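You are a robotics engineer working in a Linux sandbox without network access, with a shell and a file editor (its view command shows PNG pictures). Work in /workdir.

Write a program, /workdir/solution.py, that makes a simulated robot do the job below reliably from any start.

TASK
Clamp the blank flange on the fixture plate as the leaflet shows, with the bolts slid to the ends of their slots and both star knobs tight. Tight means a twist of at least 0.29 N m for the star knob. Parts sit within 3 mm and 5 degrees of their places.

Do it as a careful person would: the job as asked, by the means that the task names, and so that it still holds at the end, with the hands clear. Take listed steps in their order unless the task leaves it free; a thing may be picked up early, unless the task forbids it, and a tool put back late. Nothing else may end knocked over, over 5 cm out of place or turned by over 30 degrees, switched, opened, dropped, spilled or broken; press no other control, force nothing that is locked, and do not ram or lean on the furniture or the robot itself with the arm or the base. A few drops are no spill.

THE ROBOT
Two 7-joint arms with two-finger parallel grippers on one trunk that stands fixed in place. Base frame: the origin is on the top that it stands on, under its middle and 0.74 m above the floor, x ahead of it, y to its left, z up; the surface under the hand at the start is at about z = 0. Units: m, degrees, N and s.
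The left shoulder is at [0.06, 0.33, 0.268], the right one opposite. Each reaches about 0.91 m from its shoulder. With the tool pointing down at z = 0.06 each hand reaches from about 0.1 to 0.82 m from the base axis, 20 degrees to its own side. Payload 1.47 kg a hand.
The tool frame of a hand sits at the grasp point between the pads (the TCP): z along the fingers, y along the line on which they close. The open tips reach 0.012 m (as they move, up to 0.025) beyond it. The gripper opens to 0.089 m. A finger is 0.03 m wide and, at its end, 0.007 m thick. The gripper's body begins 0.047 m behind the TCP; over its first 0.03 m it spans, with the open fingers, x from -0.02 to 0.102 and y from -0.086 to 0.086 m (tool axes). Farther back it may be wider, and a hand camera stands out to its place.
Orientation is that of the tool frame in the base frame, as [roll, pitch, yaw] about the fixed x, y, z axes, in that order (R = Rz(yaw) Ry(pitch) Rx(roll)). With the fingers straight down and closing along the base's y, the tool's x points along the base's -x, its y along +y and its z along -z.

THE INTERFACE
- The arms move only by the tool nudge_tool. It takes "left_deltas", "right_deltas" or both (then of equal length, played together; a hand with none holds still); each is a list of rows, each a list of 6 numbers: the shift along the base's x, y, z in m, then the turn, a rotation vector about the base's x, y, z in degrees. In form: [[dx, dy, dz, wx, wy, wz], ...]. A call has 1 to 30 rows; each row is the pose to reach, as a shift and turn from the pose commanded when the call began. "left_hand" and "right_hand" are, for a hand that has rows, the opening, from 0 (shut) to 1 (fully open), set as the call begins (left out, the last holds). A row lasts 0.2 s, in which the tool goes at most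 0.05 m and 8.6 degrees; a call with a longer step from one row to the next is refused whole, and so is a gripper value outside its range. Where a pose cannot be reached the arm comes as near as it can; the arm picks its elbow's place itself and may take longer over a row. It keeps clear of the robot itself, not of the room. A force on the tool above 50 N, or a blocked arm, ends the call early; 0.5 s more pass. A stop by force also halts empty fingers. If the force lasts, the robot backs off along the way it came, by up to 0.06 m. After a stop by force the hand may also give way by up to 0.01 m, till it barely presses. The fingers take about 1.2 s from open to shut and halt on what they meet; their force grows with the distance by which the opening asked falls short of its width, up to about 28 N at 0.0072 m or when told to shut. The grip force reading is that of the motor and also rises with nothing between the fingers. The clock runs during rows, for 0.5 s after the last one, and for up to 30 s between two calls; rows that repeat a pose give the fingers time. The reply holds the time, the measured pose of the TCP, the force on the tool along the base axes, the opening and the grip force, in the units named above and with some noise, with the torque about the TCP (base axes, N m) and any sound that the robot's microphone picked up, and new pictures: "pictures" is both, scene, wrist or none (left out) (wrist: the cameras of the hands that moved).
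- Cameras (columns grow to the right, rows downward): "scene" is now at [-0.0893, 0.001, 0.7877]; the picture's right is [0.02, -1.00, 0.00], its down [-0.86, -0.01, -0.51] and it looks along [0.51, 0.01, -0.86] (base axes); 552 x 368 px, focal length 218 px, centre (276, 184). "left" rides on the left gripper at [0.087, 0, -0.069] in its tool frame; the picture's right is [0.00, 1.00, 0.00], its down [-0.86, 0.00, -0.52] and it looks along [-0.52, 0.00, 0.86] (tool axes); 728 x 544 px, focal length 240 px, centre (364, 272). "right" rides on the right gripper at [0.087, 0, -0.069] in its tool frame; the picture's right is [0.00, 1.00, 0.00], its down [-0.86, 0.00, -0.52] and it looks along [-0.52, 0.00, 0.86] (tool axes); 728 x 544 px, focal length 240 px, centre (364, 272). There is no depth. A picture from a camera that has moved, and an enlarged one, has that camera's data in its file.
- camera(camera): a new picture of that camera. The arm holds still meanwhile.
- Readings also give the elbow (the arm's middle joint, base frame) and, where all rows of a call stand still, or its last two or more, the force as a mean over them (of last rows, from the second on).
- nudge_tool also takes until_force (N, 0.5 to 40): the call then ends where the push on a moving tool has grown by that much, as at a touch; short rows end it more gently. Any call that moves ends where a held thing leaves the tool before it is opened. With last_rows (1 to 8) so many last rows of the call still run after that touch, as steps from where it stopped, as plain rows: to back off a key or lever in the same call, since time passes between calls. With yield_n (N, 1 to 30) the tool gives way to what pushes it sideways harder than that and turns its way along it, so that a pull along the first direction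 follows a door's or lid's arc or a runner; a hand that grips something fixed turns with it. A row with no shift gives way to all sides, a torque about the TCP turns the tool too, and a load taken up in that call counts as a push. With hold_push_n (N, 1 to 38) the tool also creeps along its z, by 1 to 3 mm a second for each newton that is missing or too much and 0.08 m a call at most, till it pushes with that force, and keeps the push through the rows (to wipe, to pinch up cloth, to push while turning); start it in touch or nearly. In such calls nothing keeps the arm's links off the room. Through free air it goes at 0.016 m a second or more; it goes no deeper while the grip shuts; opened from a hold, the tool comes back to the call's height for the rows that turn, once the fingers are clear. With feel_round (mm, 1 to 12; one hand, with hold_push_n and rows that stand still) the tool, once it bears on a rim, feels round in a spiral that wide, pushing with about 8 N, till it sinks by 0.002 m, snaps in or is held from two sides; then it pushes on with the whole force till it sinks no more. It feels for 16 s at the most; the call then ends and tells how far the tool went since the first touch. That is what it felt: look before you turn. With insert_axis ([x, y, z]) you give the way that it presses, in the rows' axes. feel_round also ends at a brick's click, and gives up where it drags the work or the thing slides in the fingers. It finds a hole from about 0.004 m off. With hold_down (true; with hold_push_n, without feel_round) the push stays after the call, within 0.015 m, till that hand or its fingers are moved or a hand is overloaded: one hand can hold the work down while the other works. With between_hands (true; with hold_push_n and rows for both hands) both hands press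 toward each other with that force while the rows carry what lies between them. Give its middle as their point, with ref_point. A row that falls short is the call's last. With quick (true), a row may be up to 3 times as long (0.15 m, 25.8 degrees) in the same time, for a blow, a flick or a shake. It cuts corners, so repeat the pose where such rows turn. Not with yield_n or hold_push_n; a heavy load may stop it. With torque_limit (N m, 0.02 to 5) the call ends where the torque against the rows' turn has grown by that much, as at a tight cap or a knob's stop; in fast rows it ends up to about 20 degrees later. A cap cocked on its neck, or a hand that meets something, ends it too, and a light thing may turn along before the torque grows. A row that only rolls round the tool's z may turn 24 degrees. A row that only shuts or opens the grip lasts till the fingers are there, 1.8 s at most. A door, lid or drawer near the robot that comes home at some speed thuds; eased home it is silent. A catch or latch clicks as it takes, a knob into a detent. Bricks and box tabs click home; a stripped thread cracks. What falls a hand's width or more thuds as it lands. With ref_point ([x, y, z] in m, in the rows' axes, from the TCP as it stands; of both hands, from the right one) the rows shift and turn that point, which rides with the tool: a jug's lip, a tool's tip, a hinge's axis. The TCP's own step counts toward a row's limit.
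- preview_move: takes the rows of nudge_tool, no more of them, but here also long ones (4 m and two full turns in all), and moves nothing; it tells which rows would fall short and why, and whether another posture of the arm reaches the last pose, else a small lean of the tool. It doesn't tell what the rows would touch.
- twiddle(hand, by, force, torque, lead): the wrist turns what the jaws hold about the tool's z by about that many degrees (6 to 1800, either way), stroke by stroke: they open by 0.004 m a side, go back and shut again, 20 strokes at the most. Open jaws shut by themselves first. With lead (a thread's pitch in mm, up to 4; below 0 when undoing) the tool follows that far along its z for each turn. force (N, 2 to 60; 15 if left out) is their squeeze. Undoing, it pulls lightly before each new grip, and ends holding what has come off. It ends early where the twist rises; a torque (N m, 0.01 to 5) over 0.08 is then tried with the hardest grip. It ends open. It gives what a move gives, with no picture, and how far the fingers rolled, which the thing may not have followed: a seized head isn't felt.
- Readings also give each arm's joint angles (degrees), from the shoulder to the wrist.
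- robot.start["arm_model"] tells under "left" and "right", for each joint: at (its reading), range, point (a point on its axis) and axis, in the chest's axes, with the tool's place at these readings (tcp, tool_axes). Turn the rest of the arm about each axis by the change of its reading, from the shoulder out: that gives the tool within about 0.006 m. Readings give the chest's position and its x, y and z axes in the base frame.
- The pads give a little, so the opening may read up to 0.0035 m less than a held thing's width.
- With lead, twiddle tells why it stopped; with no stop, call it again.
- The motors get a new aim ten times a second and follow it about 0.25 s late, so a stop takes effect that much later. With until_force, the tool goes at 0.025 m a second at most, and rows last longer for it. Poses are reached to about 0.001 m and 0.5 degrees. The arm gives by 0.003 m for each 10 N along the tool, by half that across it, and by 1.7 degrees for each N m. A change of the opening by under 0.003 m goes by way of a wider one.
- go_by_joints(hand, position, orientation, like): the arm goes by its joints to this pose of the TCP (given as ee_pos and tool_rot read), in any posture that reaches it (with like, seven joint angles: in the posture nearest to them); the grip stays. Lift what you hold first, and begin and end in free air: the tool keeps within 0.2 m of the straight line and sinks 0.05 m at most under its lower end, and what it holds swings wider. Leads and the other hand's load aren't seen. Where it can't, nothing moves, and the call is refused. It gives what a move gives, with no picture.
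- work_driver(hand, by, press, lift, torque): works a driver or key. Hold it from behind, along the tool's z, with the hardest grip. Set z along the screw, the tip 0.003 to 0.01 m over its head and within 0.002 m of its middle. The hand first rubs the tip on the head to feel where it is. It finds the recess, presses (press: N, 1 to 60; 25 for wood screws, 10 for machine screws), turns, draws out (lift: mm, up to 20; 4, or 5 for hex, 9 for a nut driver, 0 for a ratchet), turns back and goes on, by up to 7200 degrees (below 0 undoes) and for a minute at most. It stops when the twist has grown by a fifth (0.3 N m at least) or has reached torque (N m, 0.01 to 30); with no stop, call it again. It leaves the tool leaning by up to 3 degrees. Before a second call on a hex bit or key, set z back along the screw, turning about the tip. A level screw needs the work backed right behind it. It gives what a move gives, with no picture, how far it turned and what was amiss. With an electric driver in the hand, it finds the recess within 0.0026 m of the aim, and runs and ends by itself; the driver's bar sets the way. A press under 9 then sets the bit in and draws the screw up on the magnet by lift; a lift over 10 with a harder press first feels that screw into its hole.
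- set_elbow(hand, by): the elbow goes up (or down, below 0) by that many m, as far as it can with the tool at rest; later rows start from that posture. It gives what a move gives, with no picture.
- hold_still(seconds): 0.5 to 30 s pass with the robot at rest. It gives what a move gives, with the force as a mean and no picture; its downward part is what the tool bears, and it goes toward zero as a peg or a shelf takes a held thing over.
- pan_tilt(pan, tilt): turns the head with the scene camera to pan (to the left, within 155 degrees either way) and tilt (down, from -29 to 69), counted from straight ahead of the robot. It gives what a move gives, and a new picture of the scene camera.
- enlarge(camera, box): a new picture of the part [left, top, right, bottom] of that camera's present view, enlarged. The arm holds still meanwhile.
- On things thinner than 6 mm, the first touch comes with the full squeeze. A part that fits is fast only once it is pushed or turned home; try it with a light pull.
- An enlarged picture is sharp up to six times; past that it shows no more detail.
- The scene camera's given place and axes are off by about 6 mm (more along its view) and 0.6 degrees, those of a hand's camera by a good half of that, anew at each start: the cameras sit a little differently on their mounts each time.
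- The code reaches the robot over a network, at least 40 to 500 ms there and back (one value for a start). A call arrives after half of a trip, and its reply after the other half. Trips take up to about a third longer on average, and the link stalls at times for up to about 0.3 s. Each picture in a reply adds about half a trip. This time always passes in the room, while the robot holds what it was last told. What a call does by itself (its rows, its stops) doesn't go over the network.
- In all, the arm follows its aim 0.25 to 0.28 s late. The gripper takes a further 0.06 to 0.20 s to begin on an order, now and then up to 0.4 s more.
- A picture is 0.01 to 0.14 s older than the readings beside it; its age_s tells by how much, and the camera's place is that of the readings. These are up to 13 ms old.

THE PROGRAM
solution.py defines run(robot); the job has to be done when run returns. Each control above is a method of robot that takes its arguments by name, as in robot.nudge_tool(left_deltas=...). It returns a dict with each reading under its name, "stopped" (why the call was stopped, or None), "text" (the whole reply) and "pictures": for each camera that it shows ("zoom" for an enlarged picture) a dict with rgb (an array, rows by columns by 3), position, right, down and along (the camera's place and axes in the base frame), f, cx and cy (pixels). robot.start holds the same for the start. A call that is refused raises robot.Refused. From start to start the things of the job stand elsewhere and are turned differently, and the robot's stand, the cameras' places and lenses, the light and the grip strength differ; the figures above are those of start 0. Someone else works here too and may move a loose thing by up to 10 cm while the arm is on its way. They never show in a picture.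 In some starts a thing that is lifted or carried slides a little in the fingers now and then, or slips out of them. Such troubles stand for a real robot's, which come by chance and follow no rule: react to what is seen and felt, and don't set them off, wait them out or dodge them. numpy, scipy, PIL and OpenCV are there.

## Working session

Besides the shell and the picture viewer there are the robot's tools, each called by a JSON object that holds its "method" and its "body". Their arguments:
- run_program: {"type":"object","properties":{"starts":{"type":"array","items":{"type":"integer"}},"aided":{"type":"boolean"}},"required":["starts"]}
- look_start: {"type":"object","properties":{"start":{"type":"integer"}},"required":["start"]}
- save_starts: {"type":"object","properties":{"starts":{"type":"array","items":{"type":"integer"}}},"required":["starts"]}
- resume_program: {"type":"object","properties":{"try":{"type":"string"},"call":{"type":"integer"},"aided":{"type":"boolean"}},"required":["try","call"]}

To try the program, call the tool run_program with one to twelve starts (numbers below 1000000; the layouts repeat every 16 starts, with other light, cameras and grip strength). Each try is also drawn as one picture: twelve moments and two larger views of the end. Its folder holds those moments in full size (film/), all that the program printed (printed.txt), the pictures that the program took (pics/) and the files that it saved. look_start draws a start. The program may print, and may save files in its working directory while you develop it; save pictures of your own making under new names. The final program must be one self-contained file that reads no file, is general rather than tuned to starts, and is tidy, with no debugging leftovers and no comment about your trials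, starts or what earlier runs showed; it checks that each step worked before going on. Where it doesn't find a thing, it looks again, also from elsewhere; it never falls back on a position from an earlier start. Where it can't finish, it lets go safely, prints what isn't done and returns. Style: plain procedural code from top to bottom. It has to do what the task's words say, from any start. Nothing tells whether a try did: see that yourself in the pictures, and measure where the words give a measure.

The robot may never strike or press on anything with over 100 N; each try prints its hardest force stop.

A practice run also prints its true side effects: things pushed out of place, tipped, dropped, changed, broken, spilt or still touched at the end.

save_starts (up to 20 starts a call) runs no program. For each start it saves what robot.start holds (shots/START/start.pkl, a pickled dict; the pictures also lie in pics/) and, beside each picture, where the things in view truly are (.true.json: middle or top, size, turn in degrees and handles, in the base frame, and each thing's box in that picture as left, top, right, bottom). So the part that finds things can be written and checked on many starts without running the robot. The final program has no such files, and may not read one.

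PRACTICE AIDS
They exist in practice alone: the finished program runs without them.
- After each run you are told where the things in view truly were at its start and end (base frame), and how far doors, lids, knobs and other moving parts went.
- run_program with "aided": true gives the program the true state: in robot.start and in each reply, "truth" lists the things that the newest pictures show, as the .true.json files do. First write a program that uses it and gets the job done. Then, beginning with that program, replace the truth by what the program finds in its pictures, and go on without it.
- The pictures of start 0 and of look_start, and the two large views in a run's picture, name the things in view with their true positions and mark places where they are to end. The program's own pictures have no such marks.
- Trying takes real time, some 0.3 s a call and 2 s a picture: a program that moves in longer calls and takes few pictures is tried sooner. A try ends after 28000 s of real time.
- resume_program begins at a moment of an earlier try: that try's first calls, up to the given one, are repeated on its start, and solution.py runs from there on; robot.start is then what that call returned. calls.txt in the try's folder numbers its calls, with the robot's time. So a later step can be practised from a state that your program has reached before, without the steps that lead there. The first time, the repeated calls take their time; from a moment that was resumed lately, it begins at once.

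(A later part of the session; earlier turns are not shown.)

View /workdir/runs/017_start0/film.png

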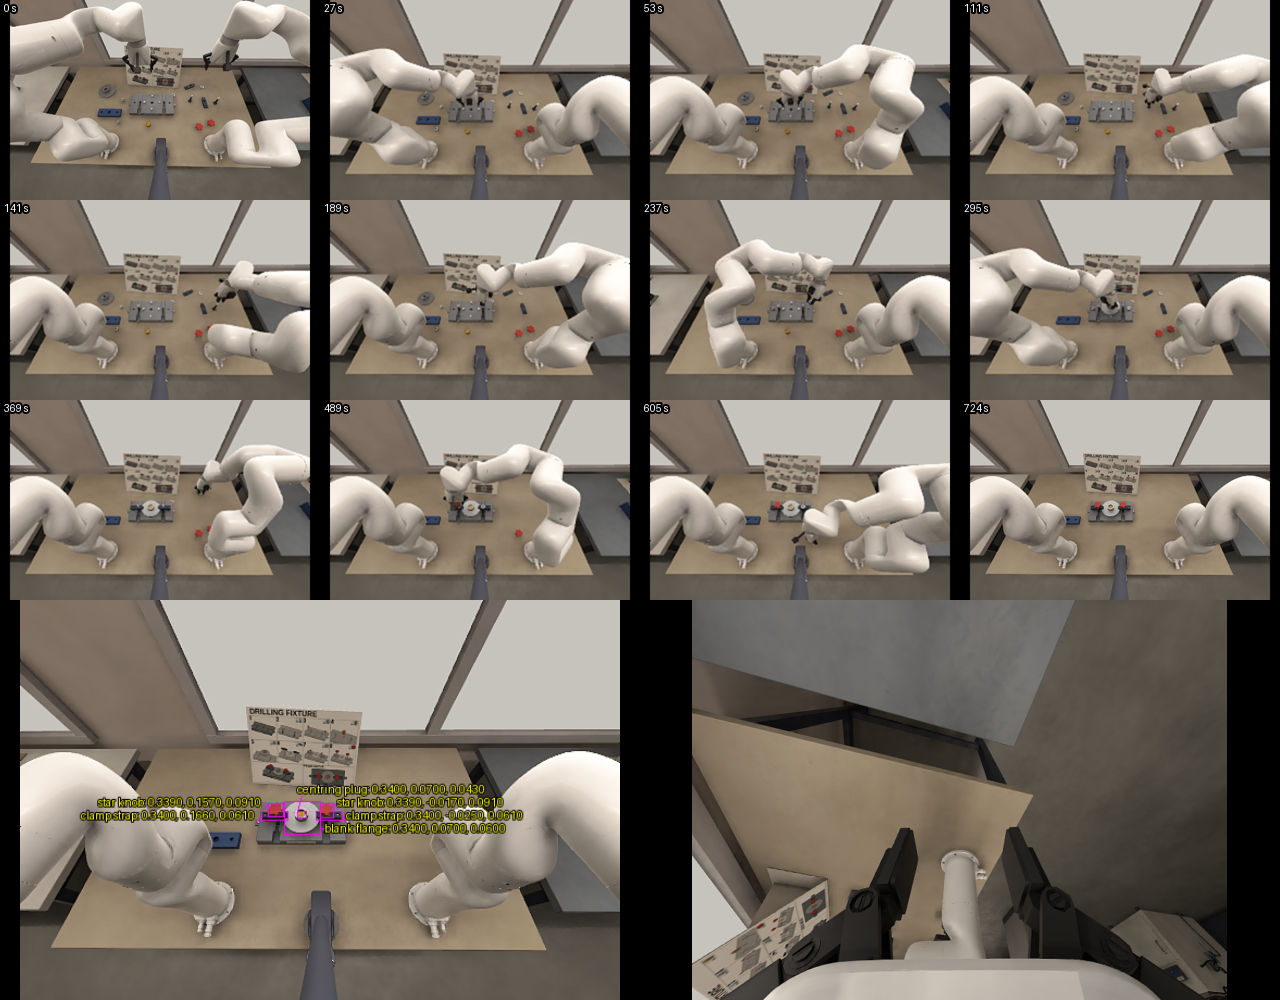

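```bash
cd /workdir && wc -l src/*.py devtail.py && cat build.sh && cat src/10_geom.py src/20_model.py
```

```text
   63 src/10_geom.py
  185 src/20_model.py
  204 src/30_vision.py
  120 src/35_find.py
   56 src/40_kin.py
  201 src/50_motion.py
  152 src/60_survey.py
   77 src/70_plan.py
  136 src/80_handle.py
  129 src/85_steps.py
   15 src/90_run.py
  115 devtail.py
 1453 total
#!/bin/sh
cd /workdir
if [ "$1" = final ]; then cat src/*.py > solution.py; else cat src/*.py devtail.py $1 > solution.py; fi
python3 -m py_compile solution.py && wc -l solution.py
"""Clamps the blank flange on the drilling fixture, in the order of the leaflet."""
import functools
import itertools

import cv2
import numpy as np
from scipy import ndimage
from scipy.spatial import ConvexHull
from scipy.spatial.transform import Rotation

MM = 0.001
UP = np.array([0.0, 0.0, 1.0])
STEEL, DARK, RED, GOLD, BLUE = range(5)


# ---------------------------------------------------------------- poses (4 x 4 matrices)

def frame(position=(0, 0, 0), turn=(0, 0, 0)):
    """The pose at a position, turned by a rotation vector in degrees."""
    pose = np.eye(4)
    pose[:3, :3] = cv2.Rodrigues(np.radians(np.array(turn, float)))[0]
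    pose[:3, 3] = position
    return pose


def apply(pose, points):
    return np.asarray(points, float) @ pose[:3, :3].T + pose[:3, 3]


def inverse(pose):
    return np.linalg.inv(pose)


def turn_of(pose):
    return Rotation.from_matrix(pose[:3, :3]).as_rotvec(degrees=True)


def yaw_of(pose):
    return np.degrees(np.arctan2(pose[1, 0], pose[0, 0]))


def lean_of(pose):
    """Degrees between a pose's z and the upright."""
    return np.degrees(np.arccos(np.clip(pose[2, 2], -1, 1)))


def wrap(angle, period=360.0):
    return (angle + period / 2) % period - period / 2


def unit(vectors):
    vectors = np.asarray(vectors, float)
    return vectors / (np.linalg.norm(vectors, axis=-1, keepdims=True) + 1e-12)


def shifted(pose, shift):
    return frame(shift) @ pose


def pointing_down(position, yaw):
    """The tool pose with the fingers straight down and the camera on the side of yaw."""
    return frame(position, (0, 0, yaw)) @ frame(turn=(180, 0, 0))



# ---------------------------------------------------------------- shapes (given in mm, kept in m)

def circle(radius, x=0.0, y=0.0, corners=32):
    angles = (np.arange(corners) + 0.5) * 2 * np.pi / corners
    return np.c_[x + radius * np.cos(angles), y + radius * np.sin(angles)]


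def star(outer, inner):
    angles = np.arange(60) * 2 * np.pi / 60
    radii = inner + (outer - inner) * (1 + np.cos(6 * angles)) / 2
    return np.c_[radii * np.cos(angles), radii * np.sin(angles)]


def oblong(xs, ys):
    (x0, x1), (y0, y1) = sorted(xs), sorted(ys)
    return np.array([[x0, y0], [x1, y0], [x1, y1], [x0, y1]])


def solid(outline, z0, z1, colour=STEEL, top=None):
    """An anticlockwise outline drawn up from z0 to z1, where it may have become another."""
    lower, upper = np.c_[outline, [z0] * len(outline)], np.c_[outline if top is None else top, [z1] * len(outline)]
    return dict(lower=lower * MM, upper=upper * MM, colour=colour)


def block(xs, ys, zs, colour=STEEL):
    return solid(oblong(xs, ys), *sorted(zs), colour)


def turned(profile, colour=STEEL, x=0.0, y=0.0):
    """A round body from its (radius, height) profile."""
    return [solid(circle(r0, x, y), z0, z1, colour, circle(r1, x, y))
            for (r0, z0), (r1, z1) in zip(profile, profile[1:]) if z1 > z0]


def hull(solids):
    """The bounding planes and the corners of some solids, for sight lines and clearances."""
    corners = [np.r_[body['lower'], body['upper']] for body in solids]
    planes = [np.unique(ConvexHull(points).equations.round(6), axis=0) for points in corners]
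    corners = np.concatenate(corners)
    box = dict(planes=np.c_[np.r_[np.eye(3), -np.eye(3)], np.r_[-corners.max(0), corners.min(0)]], first=[0])
    return dict(planes=np.concatenate(planes), first=np.cumsum([0] + [len(p) for p in planes[:-1]]), corners=corners, box=box)


def gaps(body, points):
    """How far each point lies outside a hull; negative inside."""
    heights = body['planes'][:, :3] @ points.T + body['planes'][:, 3:]
    return np.maximum.reduceat(heights, body['first']).min(0)


def crossed(body, points, eye):
    """For each solid of a hull and each point, whether the solid lies between the point and the eye."""
    heights = body['planes'][:, :3] @ points.T + body['planes'][:, 3:] + 0.1 * MM
    slopes = body['planes'][:, :3] @ (eye - points).T + 1e-12
    enter = np.maximum.reduceat(np.where(slopes < 0, -heights / slopes, 0), body['first'])
    leave = np.minimum.reduceat(np.where(slopes > 0, -heights / slopes, 1), body['first'])
    return enter < leave


def spread(a, b, step):
    """Points at even distances of about step along the line from a to b."""
    count = max(1, round(np.linalg.norm(b - a) / step))
    return a + (b - a) * ((np.arange(count) + 0.5) / count)[:, None]


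def shape(solids, holes=(), step=2.0):
    """A model: its hull, points along its edges and points on its faces.

    A hole is (radius, x, y, height of its mouth, 1 if that looks up, else -1)."""
    step *= MM
    edges, skin = [], []

    def add_edge(a, b, normal_a, normal_b, crease, owner):
        points = spread(a, b, step)
        edges.extend(np.r_[point, (b - a) / len(points), normal_a, normal_b, crease, owner] for point in points)

    for owner, body in enumerate(solids):
        lower, upper = body['lower'], body['upper']
        normals = unit(np.cross(np.roll(lower, -1, 0) - lower, upper - lower))
        walked = 0.0
        for i, normal in enumerate(normals):
            j = (i + 1) % len(lower)
            add_edge(lower[i], lower[j], normal, -UP, True, owner)
            add_edge(upper[i], upper[j], normal, UP, True, owner)
            add_edge(lower[j], upper[j], normal, normals[j], normal @ normals[j] < 0.5, owner)
            length = np.linalg.norm(lower[j] - lower[i])
            for share in np.arange(-walked % (2 * step), length, 2 * step) / length:
                ends = [ring[i] + (ring[j] - ring[i]) * share for ring in (lower, upper)]
                skin.extend(np.r_[point, normal, body['colour'], owner] for point in spread(*ends, 2 * step))
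            walked += length
        for ring, normal in ((lower, -UP), (upper, UP)):
            lines = [spread(ring[:, k].min(keepdims=True), ring[:, k].max(keepdims=True), 2 * step)[:, 0] for k in range(3)]
            for x, y, z in itertools.product(*lines):
                within = cv2.pointPolygonTest(ring[:, :2].astype(np.float32), (x, y), False) > 0
                if within and all(np.hypot(x / MM - hole[1], y / MM - hole[2]) > hole[0] for hole in holes):
                    skin.append(np.r_[x, y, z, normal, body['colour'], owner])
    for radius, x, y, z, side in holes:
        ring = np.c_[circle(radius, x, y, 24), np.full(24, z)] * MM
        for a, b in zip(ring, np.roll(ring, -1, 0)):
            add_edge(a, b, side * UP, side * UP, True, -1)
    model, edges, skin = hull(solids), np.array(edges), np.array(skin)
    middle = (model['corners'].min(0) + model['corners'].max(0)) / 2
    return dict(model, edges=edges, skin=skin, middle=middle, colour=int(skin[:, 6].max()),
                radius=np.linalg.norm(model['corners'] - middle, axis=1).max())


def through(radius, x, height):
    """Both mouths of a hole that runs through a part."""
    return [(radius, x, 0, height, 1), (radius, x, 0, 0, -1)]


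def plate_shape():
    solids = [block((-85, 75), (-74.3, 74.3), (0, 34))]
    holes = [(10.6, 0, 0, 34, 1)]
    for side in (1, -1):
        solids += [block((-85, 75), (99.7 * side, 155 * side), (0, 34)),
                   block((-85, 12), (74.3 * side, 99.7 * side), (0, 12)),
                   block((12, 75), (74.3 * side, 99.7 * side), (0, 34)),
                   block((-50, 12), (74.3 * side, 80.5 * side), (22, 34)),
                   block((-50, 12), (93.5 * side, 99.7 * side), (22, 34)),
                   block((-12, 12), (155 * side, 179 * side), (0, 6))]
        solids += turned([(7.8, 34), (7.8, 43.4)], x=55 * side) + turned([(7.8, 34), (7.8, 43.4)], y=55 * side)
        holes.append((6.1, 0, 128 * side, 34, 1))
    return shape(solids, holes, 4)


MODELS = {
    'plate': plate_shape(),
    'leaflet': shape([solid(oblong((-96, 96), (-210, 210)), 0, 265, top=oblong((38, 40), (-210, 210)))], step=8),
    'mast': shape(turned([(46, 0), (46, 50), (30, 50), (30, 600)]), step=6),
    'column': shape(turned([(64, 0), (64, 18), (46, 18), (46, 150), (64, 170), (64, 340)]), step=5),
    'holder': shape([block((-28, 28), (-80, 80), (0, 22), BLUE)], step=3),
    'bolt': shape([block((-11.8, 11.8), (-11.8, 11.8), (0, 7.7), DARK)] + turned([(5.8, 7.7), (5.8, 58)], DARK)
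                  + turned([(5.85, 58), (5.85, 76.5), (5, 78)])),
    'post': shape(turned([(5.8, 0), (5.8, 12), (11.7, 12), (11.7, 32), (3.9, 32), (3.9, 39.3)])),
    'plug': shape(turned([(9.6, 0), (9.6, 14), (14.8, 14), (14.8, 43.8), (12.9, 46)], GOLD)),
    'flange': shape(turned([(65, 0), (65, 10), (24, 10), (24, 32)]), through(15.2, 0, 32), 3),
    'strap': shape([solid([[-44.5, -14], [28.5, -14], [44.5, -8], [44.5, 8], [28.5, 14], [-44.5, 14]], 0, 14, DARK)],
                   through(7.7, 8.5, 14) + through(4.7, -32.3, 14)),
    'washer': shape(turned([(13.7, 0), (13.7, 8)]), through(7.4, 0, 8)),
    'knob': shape(turned([(11.8, 0), (11.8, 17)]) + [solid(star(24.9, 18.8), 17, 29.5, RED)]),
}


# What stands loose on the table, large things first, and the turn after which each looks the same.
COUNTS = dict(holder=1, flange=1, knob=2, plug=1, strap=2, bolt=2, post=2, washer=2)
PERIODS = dict(holder=180, knob=60, strap=360, bolt=90)

# The turns that take a part from upright into the other ways in which it can lie.
FALLS = dict(bolt=[(0, 94.9, 0)], post=[(0, 90, 0)], plug=[(0, 90, 0), (0, 180, 0)], flange=[(0, 180, 0)],
             strap=[(90, 0, 0), (-90, 0, 0)], washer=[(0, 90, 0)], knob=[(0, 58, 0), (0, 180, 0)], holder=[])


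def resting_poses(name, fallen=False):
    """The poses in which a part can rest with its middle over the origin."""
    model, poses = MODELS[name], []
    for turn in FALLS[name] if fallen else [(0, 0, 0)]:
        pose = frame(turn=turn) @ frame(-model['middle'])
        corners = apply(pose, model['corners'])
        period = 360 if 0 < lean_of(pose) < 179 else PERIODS.get(name, 1)
        count = int(np.ceil(np.radians(period) * np.hypot(*corners.T[:2]).max() / 0.007))
        poses += [frame(-UP * corners[:, 2].min(), UP * yaw) @ pose for yaw in np.arange(count) * period / count]
    return poses


def tip_reach(opening):
    """How far the finger tips stand beyond the TCP."""
    return np.interp(opening, [0, 0.027, 0.044, 0.0525, 0.071, 0.089], [0.025, 0.0252, 0.024, 0.0226, 0.0187, 0.012])


@functools.cache
def gripper_shape(opening_mm, with_camera=True):
    """The gripper in the tool frame."""
    half, tip = opening_mm / 2, tip_reach(opening_mm * MM) / MM
    solids = [block((-25, 25), (-50, 50), (-47, -80)), block((-38, 38), (-50, 50), (-80, -150)),
              block((-45, 45), (-45, 45), (-150, -230)), block((-58, -30), (-18, 18), (-80, -118))]
    for side in (1, -1):
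        solids += [block((-15, 15), (side * half, side * (half + 7)), (tip, tip - 50)),
                   block((-12, 12), (side * half, side * (half + 12.5)), (tip - 12, tip - 50)),
                   block((-13, 13), (side * (half + 2), side * (half + 21)), (tip - 40, tip - 62)),
                   block((-13, 13), (side * half / 2, side * (half + 44)), (tip - 60, tip - 105))]
    if with_camera:
        solids += [block((78, 118), (-22, 22), (-60, -97)), block((30, 78), (-15, 15), (-78, -97))]
    return hull(solids)
```

```bash
cd /workdir && cat src/30_vision.py src/35_find.py
```

```text
# ---------------------------------------------------------------- pictures

MOUNT = frame((0.087, 0, -0.069), (0, -31.16, 0)) @ frame(turn=(0, 0, 90))


def view_of(picture, pose, screens=()):
    """A picture made ready for measuring; screens are the (hull, pose) that may hide things in it."""
    image = cv2.GaussianBlur(np.sqrt(picture['rgb'].astype(np.float32)), (0, 0), 0.7)
    return dict(image=image, pose=pose, f=picture['f'], centre=np.array([picture['cx'], picture['cy']]) - 0.5,
                screens=list(screens), fields={})


def project(view, points):
    x, y, z = view['pose'][:3, :3].T @ (points.reshape(-1, 3).T - view['pose'][:3, 3:])
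    scale = view['f'] / np.maximum(z, MM)
    return np.stack([x * scale + view['centre'][0], y * scale + view['centre'][1]], 1).reshape(*points.shape[:-1], 2)


def in_picture(view, pixels, border=3):
    return ((pixels > border) & (pixels < np.array(view['image'].shape[1::-1]) - 1 - border)).all(-1)


def pixels_per_metre(view, point):
    return view['f'] / max(0.03, (point - view['pose'][:3, 3]) @ view['pose'][:3, 2])


def sample(image, pixels):
    pixels = pixels.astype(np.float32)
    return cv2.remap(image, pixels[..., 0], pixels[..., 1], cv2.INTER_LINEAR, borderMode=cv2.BORDER_REPLICATE)


def in_sight(view, points):
    """Which points are in the picture with no screen before them."""
    seen = in_picture(view, project(view, points))
    for body, place in view['screens']:
        local, eye = apply(inverse(place), points), apply(inverse(place), view['pose'][:3, 3])
        doubtful = seen & crossed(body['box'], local, eye)[0]
        if doubtful.any():
            seen[doubtful] = ~crossed(body, local[doubtful], eye).any(0)
    return seen


def unhidden(model, pose, view, rows):
    """Those rows of a model's edges or skin that neither the model itself nor a screen hides."""
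    hidden = crossed(model, rows[:, :3], apply(inverse(pose), view['pose'][:3, 3]))
    rows = rows[~(hidden & (np.arange(len(hidden))[:, None] != rows[:, -1])).any(0)]
    return rows[in_sight(view, apply(pose, rows[:, :3]))]


def facing_edges(model, pose, view):
    """The outlines and creases of a model that are turned toward the camera."""
    edges = model['edges']
    rays = apply(inverse(pose), view['pose'][:3, 3]) - edges[:, :3]
    front_a, front_b = (rays * edges[:, 6:9]).sum(1) > 0, (rays * edges[:, 9:12]).sum(1) > 0
    return edges[(front_a != front_b) | (front_a & (edges[:, 12] > 0))]


def drawn_edges(edges, pose, view):
    """The pixel, the direction and the length in pixels of each piece of edge."""
    pixels = project(view, apply(pose, edges[:, :3]))
    runs = project(view, apply(pose, edges[:, :3] + edges[:, 3:6])) - pixels
    return pixels, unit(runs), np.linalg.norm(runs, axis=1)


def edge_field(view, blur):
    """Where the picture has edges and how they run, spread over about blur pixels."""
    level = max(0, round(2 * np.log2(blur)))
    if level not in view['fields']:
        blur = 2 ** (level / 2)
        image = cv2.GaussianBlur(view['image'], (0, 0), blur / 3)
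        dx, dy = (cv2.Sobel(image, -1, *order, scale=1 / 8) for order in ((1, 0), (0, 1)))
        along, across = (dx * dx - dy * dy).sum(2), 2 * (dx * dy).sum(2)
        power = np.hypot(along, across) + 1e-9
        width = np.hypot(1.2, blur / 3)
        ridge = (power / cv2.dilate(power, np.ones((2 * round(width) + 1,) * 2))) ** 2
        weight = ridge / (power + (0.25 / width) ** 2) * np.hypot(1, 2 * blur / width)
        view['fields'][level] = cv2.GaussianBlur(np.dstack([along * weight, across * weight]), (0, 0), blur)
    return view['fields'][level]


def edge_scores(model, pose, view, shifts, tolerance):
    """The share of a model's edges that the picture shows, for each shift of the model."""
    edges = unhidden(model, pose, view, facing_edges(model, pose, view))
    if len(edges) < 10:
        return np.zeros(len(shifts))
    edges = edges[::1 + len(edges) // 250]
    _, runs, lengths = drawn_edges(edges, pose, view)
    field = edge_field(view, tolerance * pixels_per_metre(view, apply(pose, model['middle'])))
    found = sample(field, project(view, apply(pose, edges[:, :3]) + shifts[:, None]))
    agreement = found[..., 0] * (runs[:, 1] ** 2 - runs[:, 0] ** 2) - found[..., 1] * 2 * runs[:, 0] * runs[:, 1]
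    return np.minimum(agreement, 1) @ lengths / lengths.sum()


def colours(view):
    """For each colour, how well each pixel has it; measured against the table's colour, which cancels the cast."""
    if 'colours' not in view['fields']:
        def ramp(values, none, full):
            return np.clip((values - none) / (full - none), 0, 1)

        red, green, blue = np.moveaxis(2 * np.log((view['image'] + 0.5) / (view['table'] + 0.5)), 2, 0)
        cold, grey = blue - red, ramp(blue - green, 0.42, 0.34) * ramp(blue - red, -0.1, -0.04)
        view['fields']['colours'] = {
            STEEL: ramp(cold, 0.05, 0.13) * ramp(cold, 0.36, 0.28) * ramp(green, -1.1, -0.7),
            DARK: ramp(0.4 * green - cold, -0.35, -0.5) * grey,
            RED: ramp(red - green, 0.25, 0.45) * ramp(blue - green, -0.4, -0.2),
            GOLD: ramp(blue - green, -0.15, -0.35),
            BLUE: ramp(blue - green, 0.34, 0.42)}
    return view['fields']['colours']


def facing_skin(model, pose, view):
    """The visible points of a model's faces, and how squarely the camera sees each."""
    eye, skin = apply(inverse(pose), view['pose'][:3, 3]), model['skin'][::1 + len(model['skin']) // 400]
    skin = skin[(unit(eye - skin[:, :3]) * skin[:, 3:6]).sum(1) > 0.2]
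    seen = unhidden(model, pose, view, skin)
    return seen, (unit(eye - seen[:, :3]) * seen[:, 3:6]).sum(1)


def colour_scores(model, pose, view, shifts):
    """The share of a model's main colour that the picture shows, for each shift of the model."""
    skin, weights = facing_skin(model, pose, view)
    weights = weights * (skin[:, 6] == model['colour']) * (0.05 + (skin[:, 3:6] @ pose[2, :3]).clip(0))
    if not weights.any():
        return np.zeros(len(shifts))
    return sample(colours(view)[model['colour']], project(view, apply(pose, skin[:, :3]) + shifts[:, None])) @ weights / weights.sum()


def match_scores(model, pose, view, shifts, tolerance):
    """How well edges and, where the table's colour is known, colours agree with a model."""
    scores = edge_scores(model, pose, view, shifts, tolerance)
    return scores * (0.25 + 0.75 * colour_scores(model, pose, view, shifts)) if 'table' in view else scores


def match(model, pose, views, tolerance):
    return np.mean([match_scores(model, pose, view, np.zeros((1, 3)), tolerance)[0] for view in views])


def level_shifts(reach_x, reach_y, step):
    xs, ys = (np.arange(-round(reach / step), round(reach / step) + 1) * step for reach in (reach_x, reach_y))
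    return np.array([(x, y, 0) for x in xs for y in ys])


def best_match(model, poses, views, shifts, tolerance):
    """Of some poses, each under all shifts, the one whose edges the pictures show best; and its score."""
    scores = np.array([np.mean([match_scores(model, pose, view, shifts, tolerance) for view in views], 0) for pose in poses])
    i, j = np.unravel_index(scores.argmax(), scores.shape)
    return shifted(poses[i], shifts[j]), scores[i, j]


def nearest_edges(model, pose, view, reach):
    """A model's visible edge points, with the picture's edge next to each: points, pixels, normals, weights."""
    edges = unhidden(model, pose, view, facing_edges(model, pose, view))
    if not len(edges):
        return np.zeros((0, 3)), np.zeros((0, 2)), np.zeros((0, 2)), np.zeros(0)
    pixels, runs, lengths = drawn_edges(edges, pose, view)
    normals = np.c_[-runs[:, 1], runs[:, 0]]
    reach = max(1.5, reach * pixels_per_metre(view, apply(pose, model['middle'])))
    offsets = np.arange(-round(2 * reach) - 2, round(2 * reach) + 3) / 2
    lines = pixels[:, None] + normals[:, None] * offsets[:, None]
    profiles = np.mean([sample(view['image'], lines + runs[:, None] * aside) for aside in (-1.5, 0, 1.5)], 0)
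    slopes = np.linalg.norm(profiles[:, 2:] - profiles[:, :-2], axis=2)
    before, middle, after, offsets = slopes[:, :-2], slopes[:, 1:-1], slopes[:, 2:], offsets[2:-2]
    peaks = (middle >= after) & (middle > before) & (middle > 0.15)
    best = np.arange(len(edges)), (peaks * np.sqrt(middle) * np.exp(-(offsets / reach) ** 2)).argmax(1)
    fine = (before[best] - after[best]) / (4 * (before[best] - 2 * middle[best] + after[best]) - 1e-9)
    found = pixels + normals * (offsets[best[1]] + fine.clip(-0.5, 0.5))[:, None]
    return edges[:, :3], found, normals, peaks[best] * lengths / lengths.mean()


def solve(misses, weights, scales, values, spreads):
    """Robust least squares: the values with the smallest misses, each expected within its spread of zero."""
    first = misses(values)
    slopes = np.transpose([(misses(values + step) - first) / step.sum() for step in np.diag(spreads) * 0.001])
    change = np.zeros(len(values))
    for _ in range(8):
        trust = weights / (scales ** 2 + (first + slopes @ change) ** 2) / 20
        change = -np.linalg.solve(slopes.T @ (slopes * trust[:, None]) + np.diag(spreads ** -2.0),
                                  slopes.T @ (trust * first) + values / spreads ** 2)
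    return values + change


def fit(model, pose, views, spreads, axes=np.eye(3), reaches=(3, 2, 1.2, 0.8)):
    """Moves a model until its edges lie on those of the pictures.

    The spreads tell how far it may shift along the axes (mm) and turn about them (degrees)."""
    pivot = frame(apply(pose, model['middle']))
    pivot[:3, :3] = axes

    def moved(values):
        return pivot @ frame(values[:3] * MM, values[3:]) @ inverse(pivot) @ pose

    def misses(values):
        return np.concatenate([((project(view, apply(moved(values), points)) - pixels) * normals).sum(1)
                               for view, (points, pixels, normals, _) in zip(views, found)])

    values = np.zeros(6)
    for reach in reaches:
        found = [nearest_edges(model, moved(values), view, reach * MM) for view in views]
        scales = np.concatenate([np.full(len(edges[0]), max(0.4, reach * MM / 4 * pixels_per_metre(view, pivot[:3, 3])))
                                 for view, edges in zip(views, found)])
        values = solve(misses, np.concatenate([edges[3] for edges in found]), scales, values, np.maximum(spreads, 1e-3))
    return moved(values)


# ---------------------------------------------------------------- recognising

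USUAL_SCORE = dict(bolt=0.47, post=0.43)
SURE = 0.65


def calibrate(plate, views):
    """The plate's pose and both cameras' places on the hands, from hand pictures that show the plate."""
    model = MODELS['plate']

    def placed(values):
        return shifted(plate, np.r_[values[12:14] * MM, 0]) @ frame(turn=UP * values[14])

    def mounts(values):
        return {hand: MOUNT @ frame(errors[:3] * MM, errors[3:]) for hand, errors in zip(HANDS, values[:12].reshape(2, 6))}

    def corrected(values):
        mount = mounts(values)
        return [dict(view, pose=view['tool'] @ mount[view['hand']]) for view in views]

    def misses(values):
        pose = placed(values)
        return np.concatenate([((project(view, apply(pose, points)) - pixels) * normals).sum(1)
                               for view, (points, pixels, normals, _) in zip(corrected(values), found)])

    views = [view for view in views if in_sight(view, apply(plate, model['skin'][::10, :3])).mean() > 0.4]
    guesses = [best_match(model, [plate], [view], level_shifts(0.036, 0.036, 0.003), 0.004)[0] for view in views]
    found = [nearest_edges(model, fit(model, guess, [view], [8, 8, 8, 1, 1, 1.5], reaches=(6, 4, 3)), view, 2 * MM)
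             for guess, view in zip(guesses, views)]
    values, spreads = np.zeros(15), np.array([5, 5, 5, 0.6, 0.6, 0.6] * 2 + [20, 20, 2])
    for reach in (3, 2, 1.5, 1, 1):
        values = solve(misses, np.concatenate([edges[3] for edges in found]), 0.2 + reach / 4, values, spreads)
        found = [nearest_edges(model, placed(values), view, reach * MM) for view in corrected(values)]
    return placed(values), mounts(values), match(model, placed(values), corrected(values), 1.5 * MM)


def table_colour(views, plate):
    ground = apply(plate, level_shifts(0.2, 0.45, 0.02) + UP * MM)
    return np.median(np.concatenate([sample(view['image'], project(view, ground)[None])[0, in_sight(view, ground)] for view in views]), 0)


def colour_votes(views, cells):
    """For each colour and each cell of the table, how well the pictures agree that a thing of that colour is there."""
    votes, total = np.zeros((5, *cells.shape)), 0.0
    for view in views:
        seen = in_sight(view, cells.reshape(-1, 3) + UP * 0.012).reshape(cells.shape[:2])
        weights = seen / ((cells - view['pose'][:3, 3]) ** 2).sum(2)
        total = total + weights
        for level, height in enumerate((0.008, 0.015, 0.03)):
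            pixels = project(view, cells + UP * height)
            for colour, image in colours(view).items():
                votes[colour, ..., level] += sample(image, pixels) * weights
    return votes.max(3) / (total + 1)


def share_seen(view, model, pose):
    """How much of the side of a model that faces a camera is in its picture."""
    skin = model['skin'][::1 + len(model['skin']) // 80]
    skin = skin[((apply(inverse(pose), view['pose'][:3, 3]) - skin[:, :3]) * skin[:, 3:6]).sum(1) > 0]
    return in_sight(view, apply(pose, skin[:, :3])).sum() / max(len(skin), 1)


def best_views(views, model, pose, count):
    """Pictures that show much of a model, from near and from different sides."""
    rays = np.array([view['pose'][:3, 3] - apply(pose, model['middle']) for view in views]).reshape(-1, 3)
    shares = np.array([share_seen(view, model, pose) for view in views])
    worths, chosen = (shares > 0.35) * shares ** 2 * [view['f'] for view in views] / np.linalg.norm(rays, axis=1), []
    while len(chosen) < count and worths.any():
        best = worths.argmax()
        chosen.append(views[best])
        worths *= np.minimum(np.linalg.norm(unit(rays) - unit(rays[best]), axis=1) / 0.8, 1)
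    return chosen


def examine(name, poses, views, reach):
    """The best fit of a resting part near some poses, and its score."""
    model = MODELS[name]
    views = best_views(views, model, poses[0], 4)
    if not views:
        return poses[0], 0.0
    pose, _ = best_match(model, poses, views, level_shifts(reach, reach, reach / 8), max(0.002, reach / 7))
    pose = fit(model, pose, views, [3, 3, 0, 0, 0, 8], reaches=(max(3, reach / 7 / MM), 2, 1.2, 0.8))
    return pose, match(model, pose, views, 0.002) / USUAL_SCORE.get(name, 0.65)


def among(view, things):
    """The same picture, with some things as further screens."""
    return dict(view, screens=view['screens'] + [(MODELS[thing['name']], thing['pose']) for thing in things])


def room_at(things, points):
    """How far each point is from the nearest thing."""
    return np.min([gaps(MODELS[thing['name']], apply(inverse(thing['pose']), points)) for thing in things], 0)


def detect(views, known, wanted, middle, reach, fallen=False):
    """Finds the wanted numbers of parts on a stretch of the table, apart from the known things."""
    views = [among(view, known) for view in views]
    cells = (level_shifts(*reach, 0.004) + middle * [1, 1, 0]).reshape(2 * round(reach[0] / 0.004) + 1, -1, 3)
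    votes, found = colour_votes(views, cells), []
    for names in (('holder', 'flange', 'knob', 'plug', 'strap'), ('bolt', 'post', 'washer')):
        options = []
        for name in (name for name in names if wanted.get(name)):
            model, rests = MODELS[name], resting_poses(name, fallen)
            size = np.hypot(*apply(rests[0], model['corners']).T[:2]).max()
            marked = votes[model['colour']] > 0.55
            marked[marked] = room_at(known + found, cells[marked] + UP * 0.007) > 0.003
            near, wide = (ndimage.gaussian_filter(marked * votes[model['colour']], size / scale) for scale in (0.009, 0.003))
            heat = near - wide
            peaks = (heat == ndimage.maximum_filter(heat, 7)) & (heat > 0.12)
            for seed in cells[peaks][np.argsort(-heat[peaks])[:16]]:
                pose, score = examine(name, [shifted(pose, seed) for pose in rests], views, max(0.016, size / 3))
                options.append(dict(name=name, pose=pose, score=score))
        for part in sorted(options, key=lambda part: -part['score']):
            free = room_at(known + found, apply(part['pose'], MODELS[part['name']]['skin'][:, :3])).min() > -0.004
            if part['score'] > 0.35 and free and sum(other['name'] == part['name'] for other in found) < wanted[part['name']]:
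                found.append(part)
    return found
```

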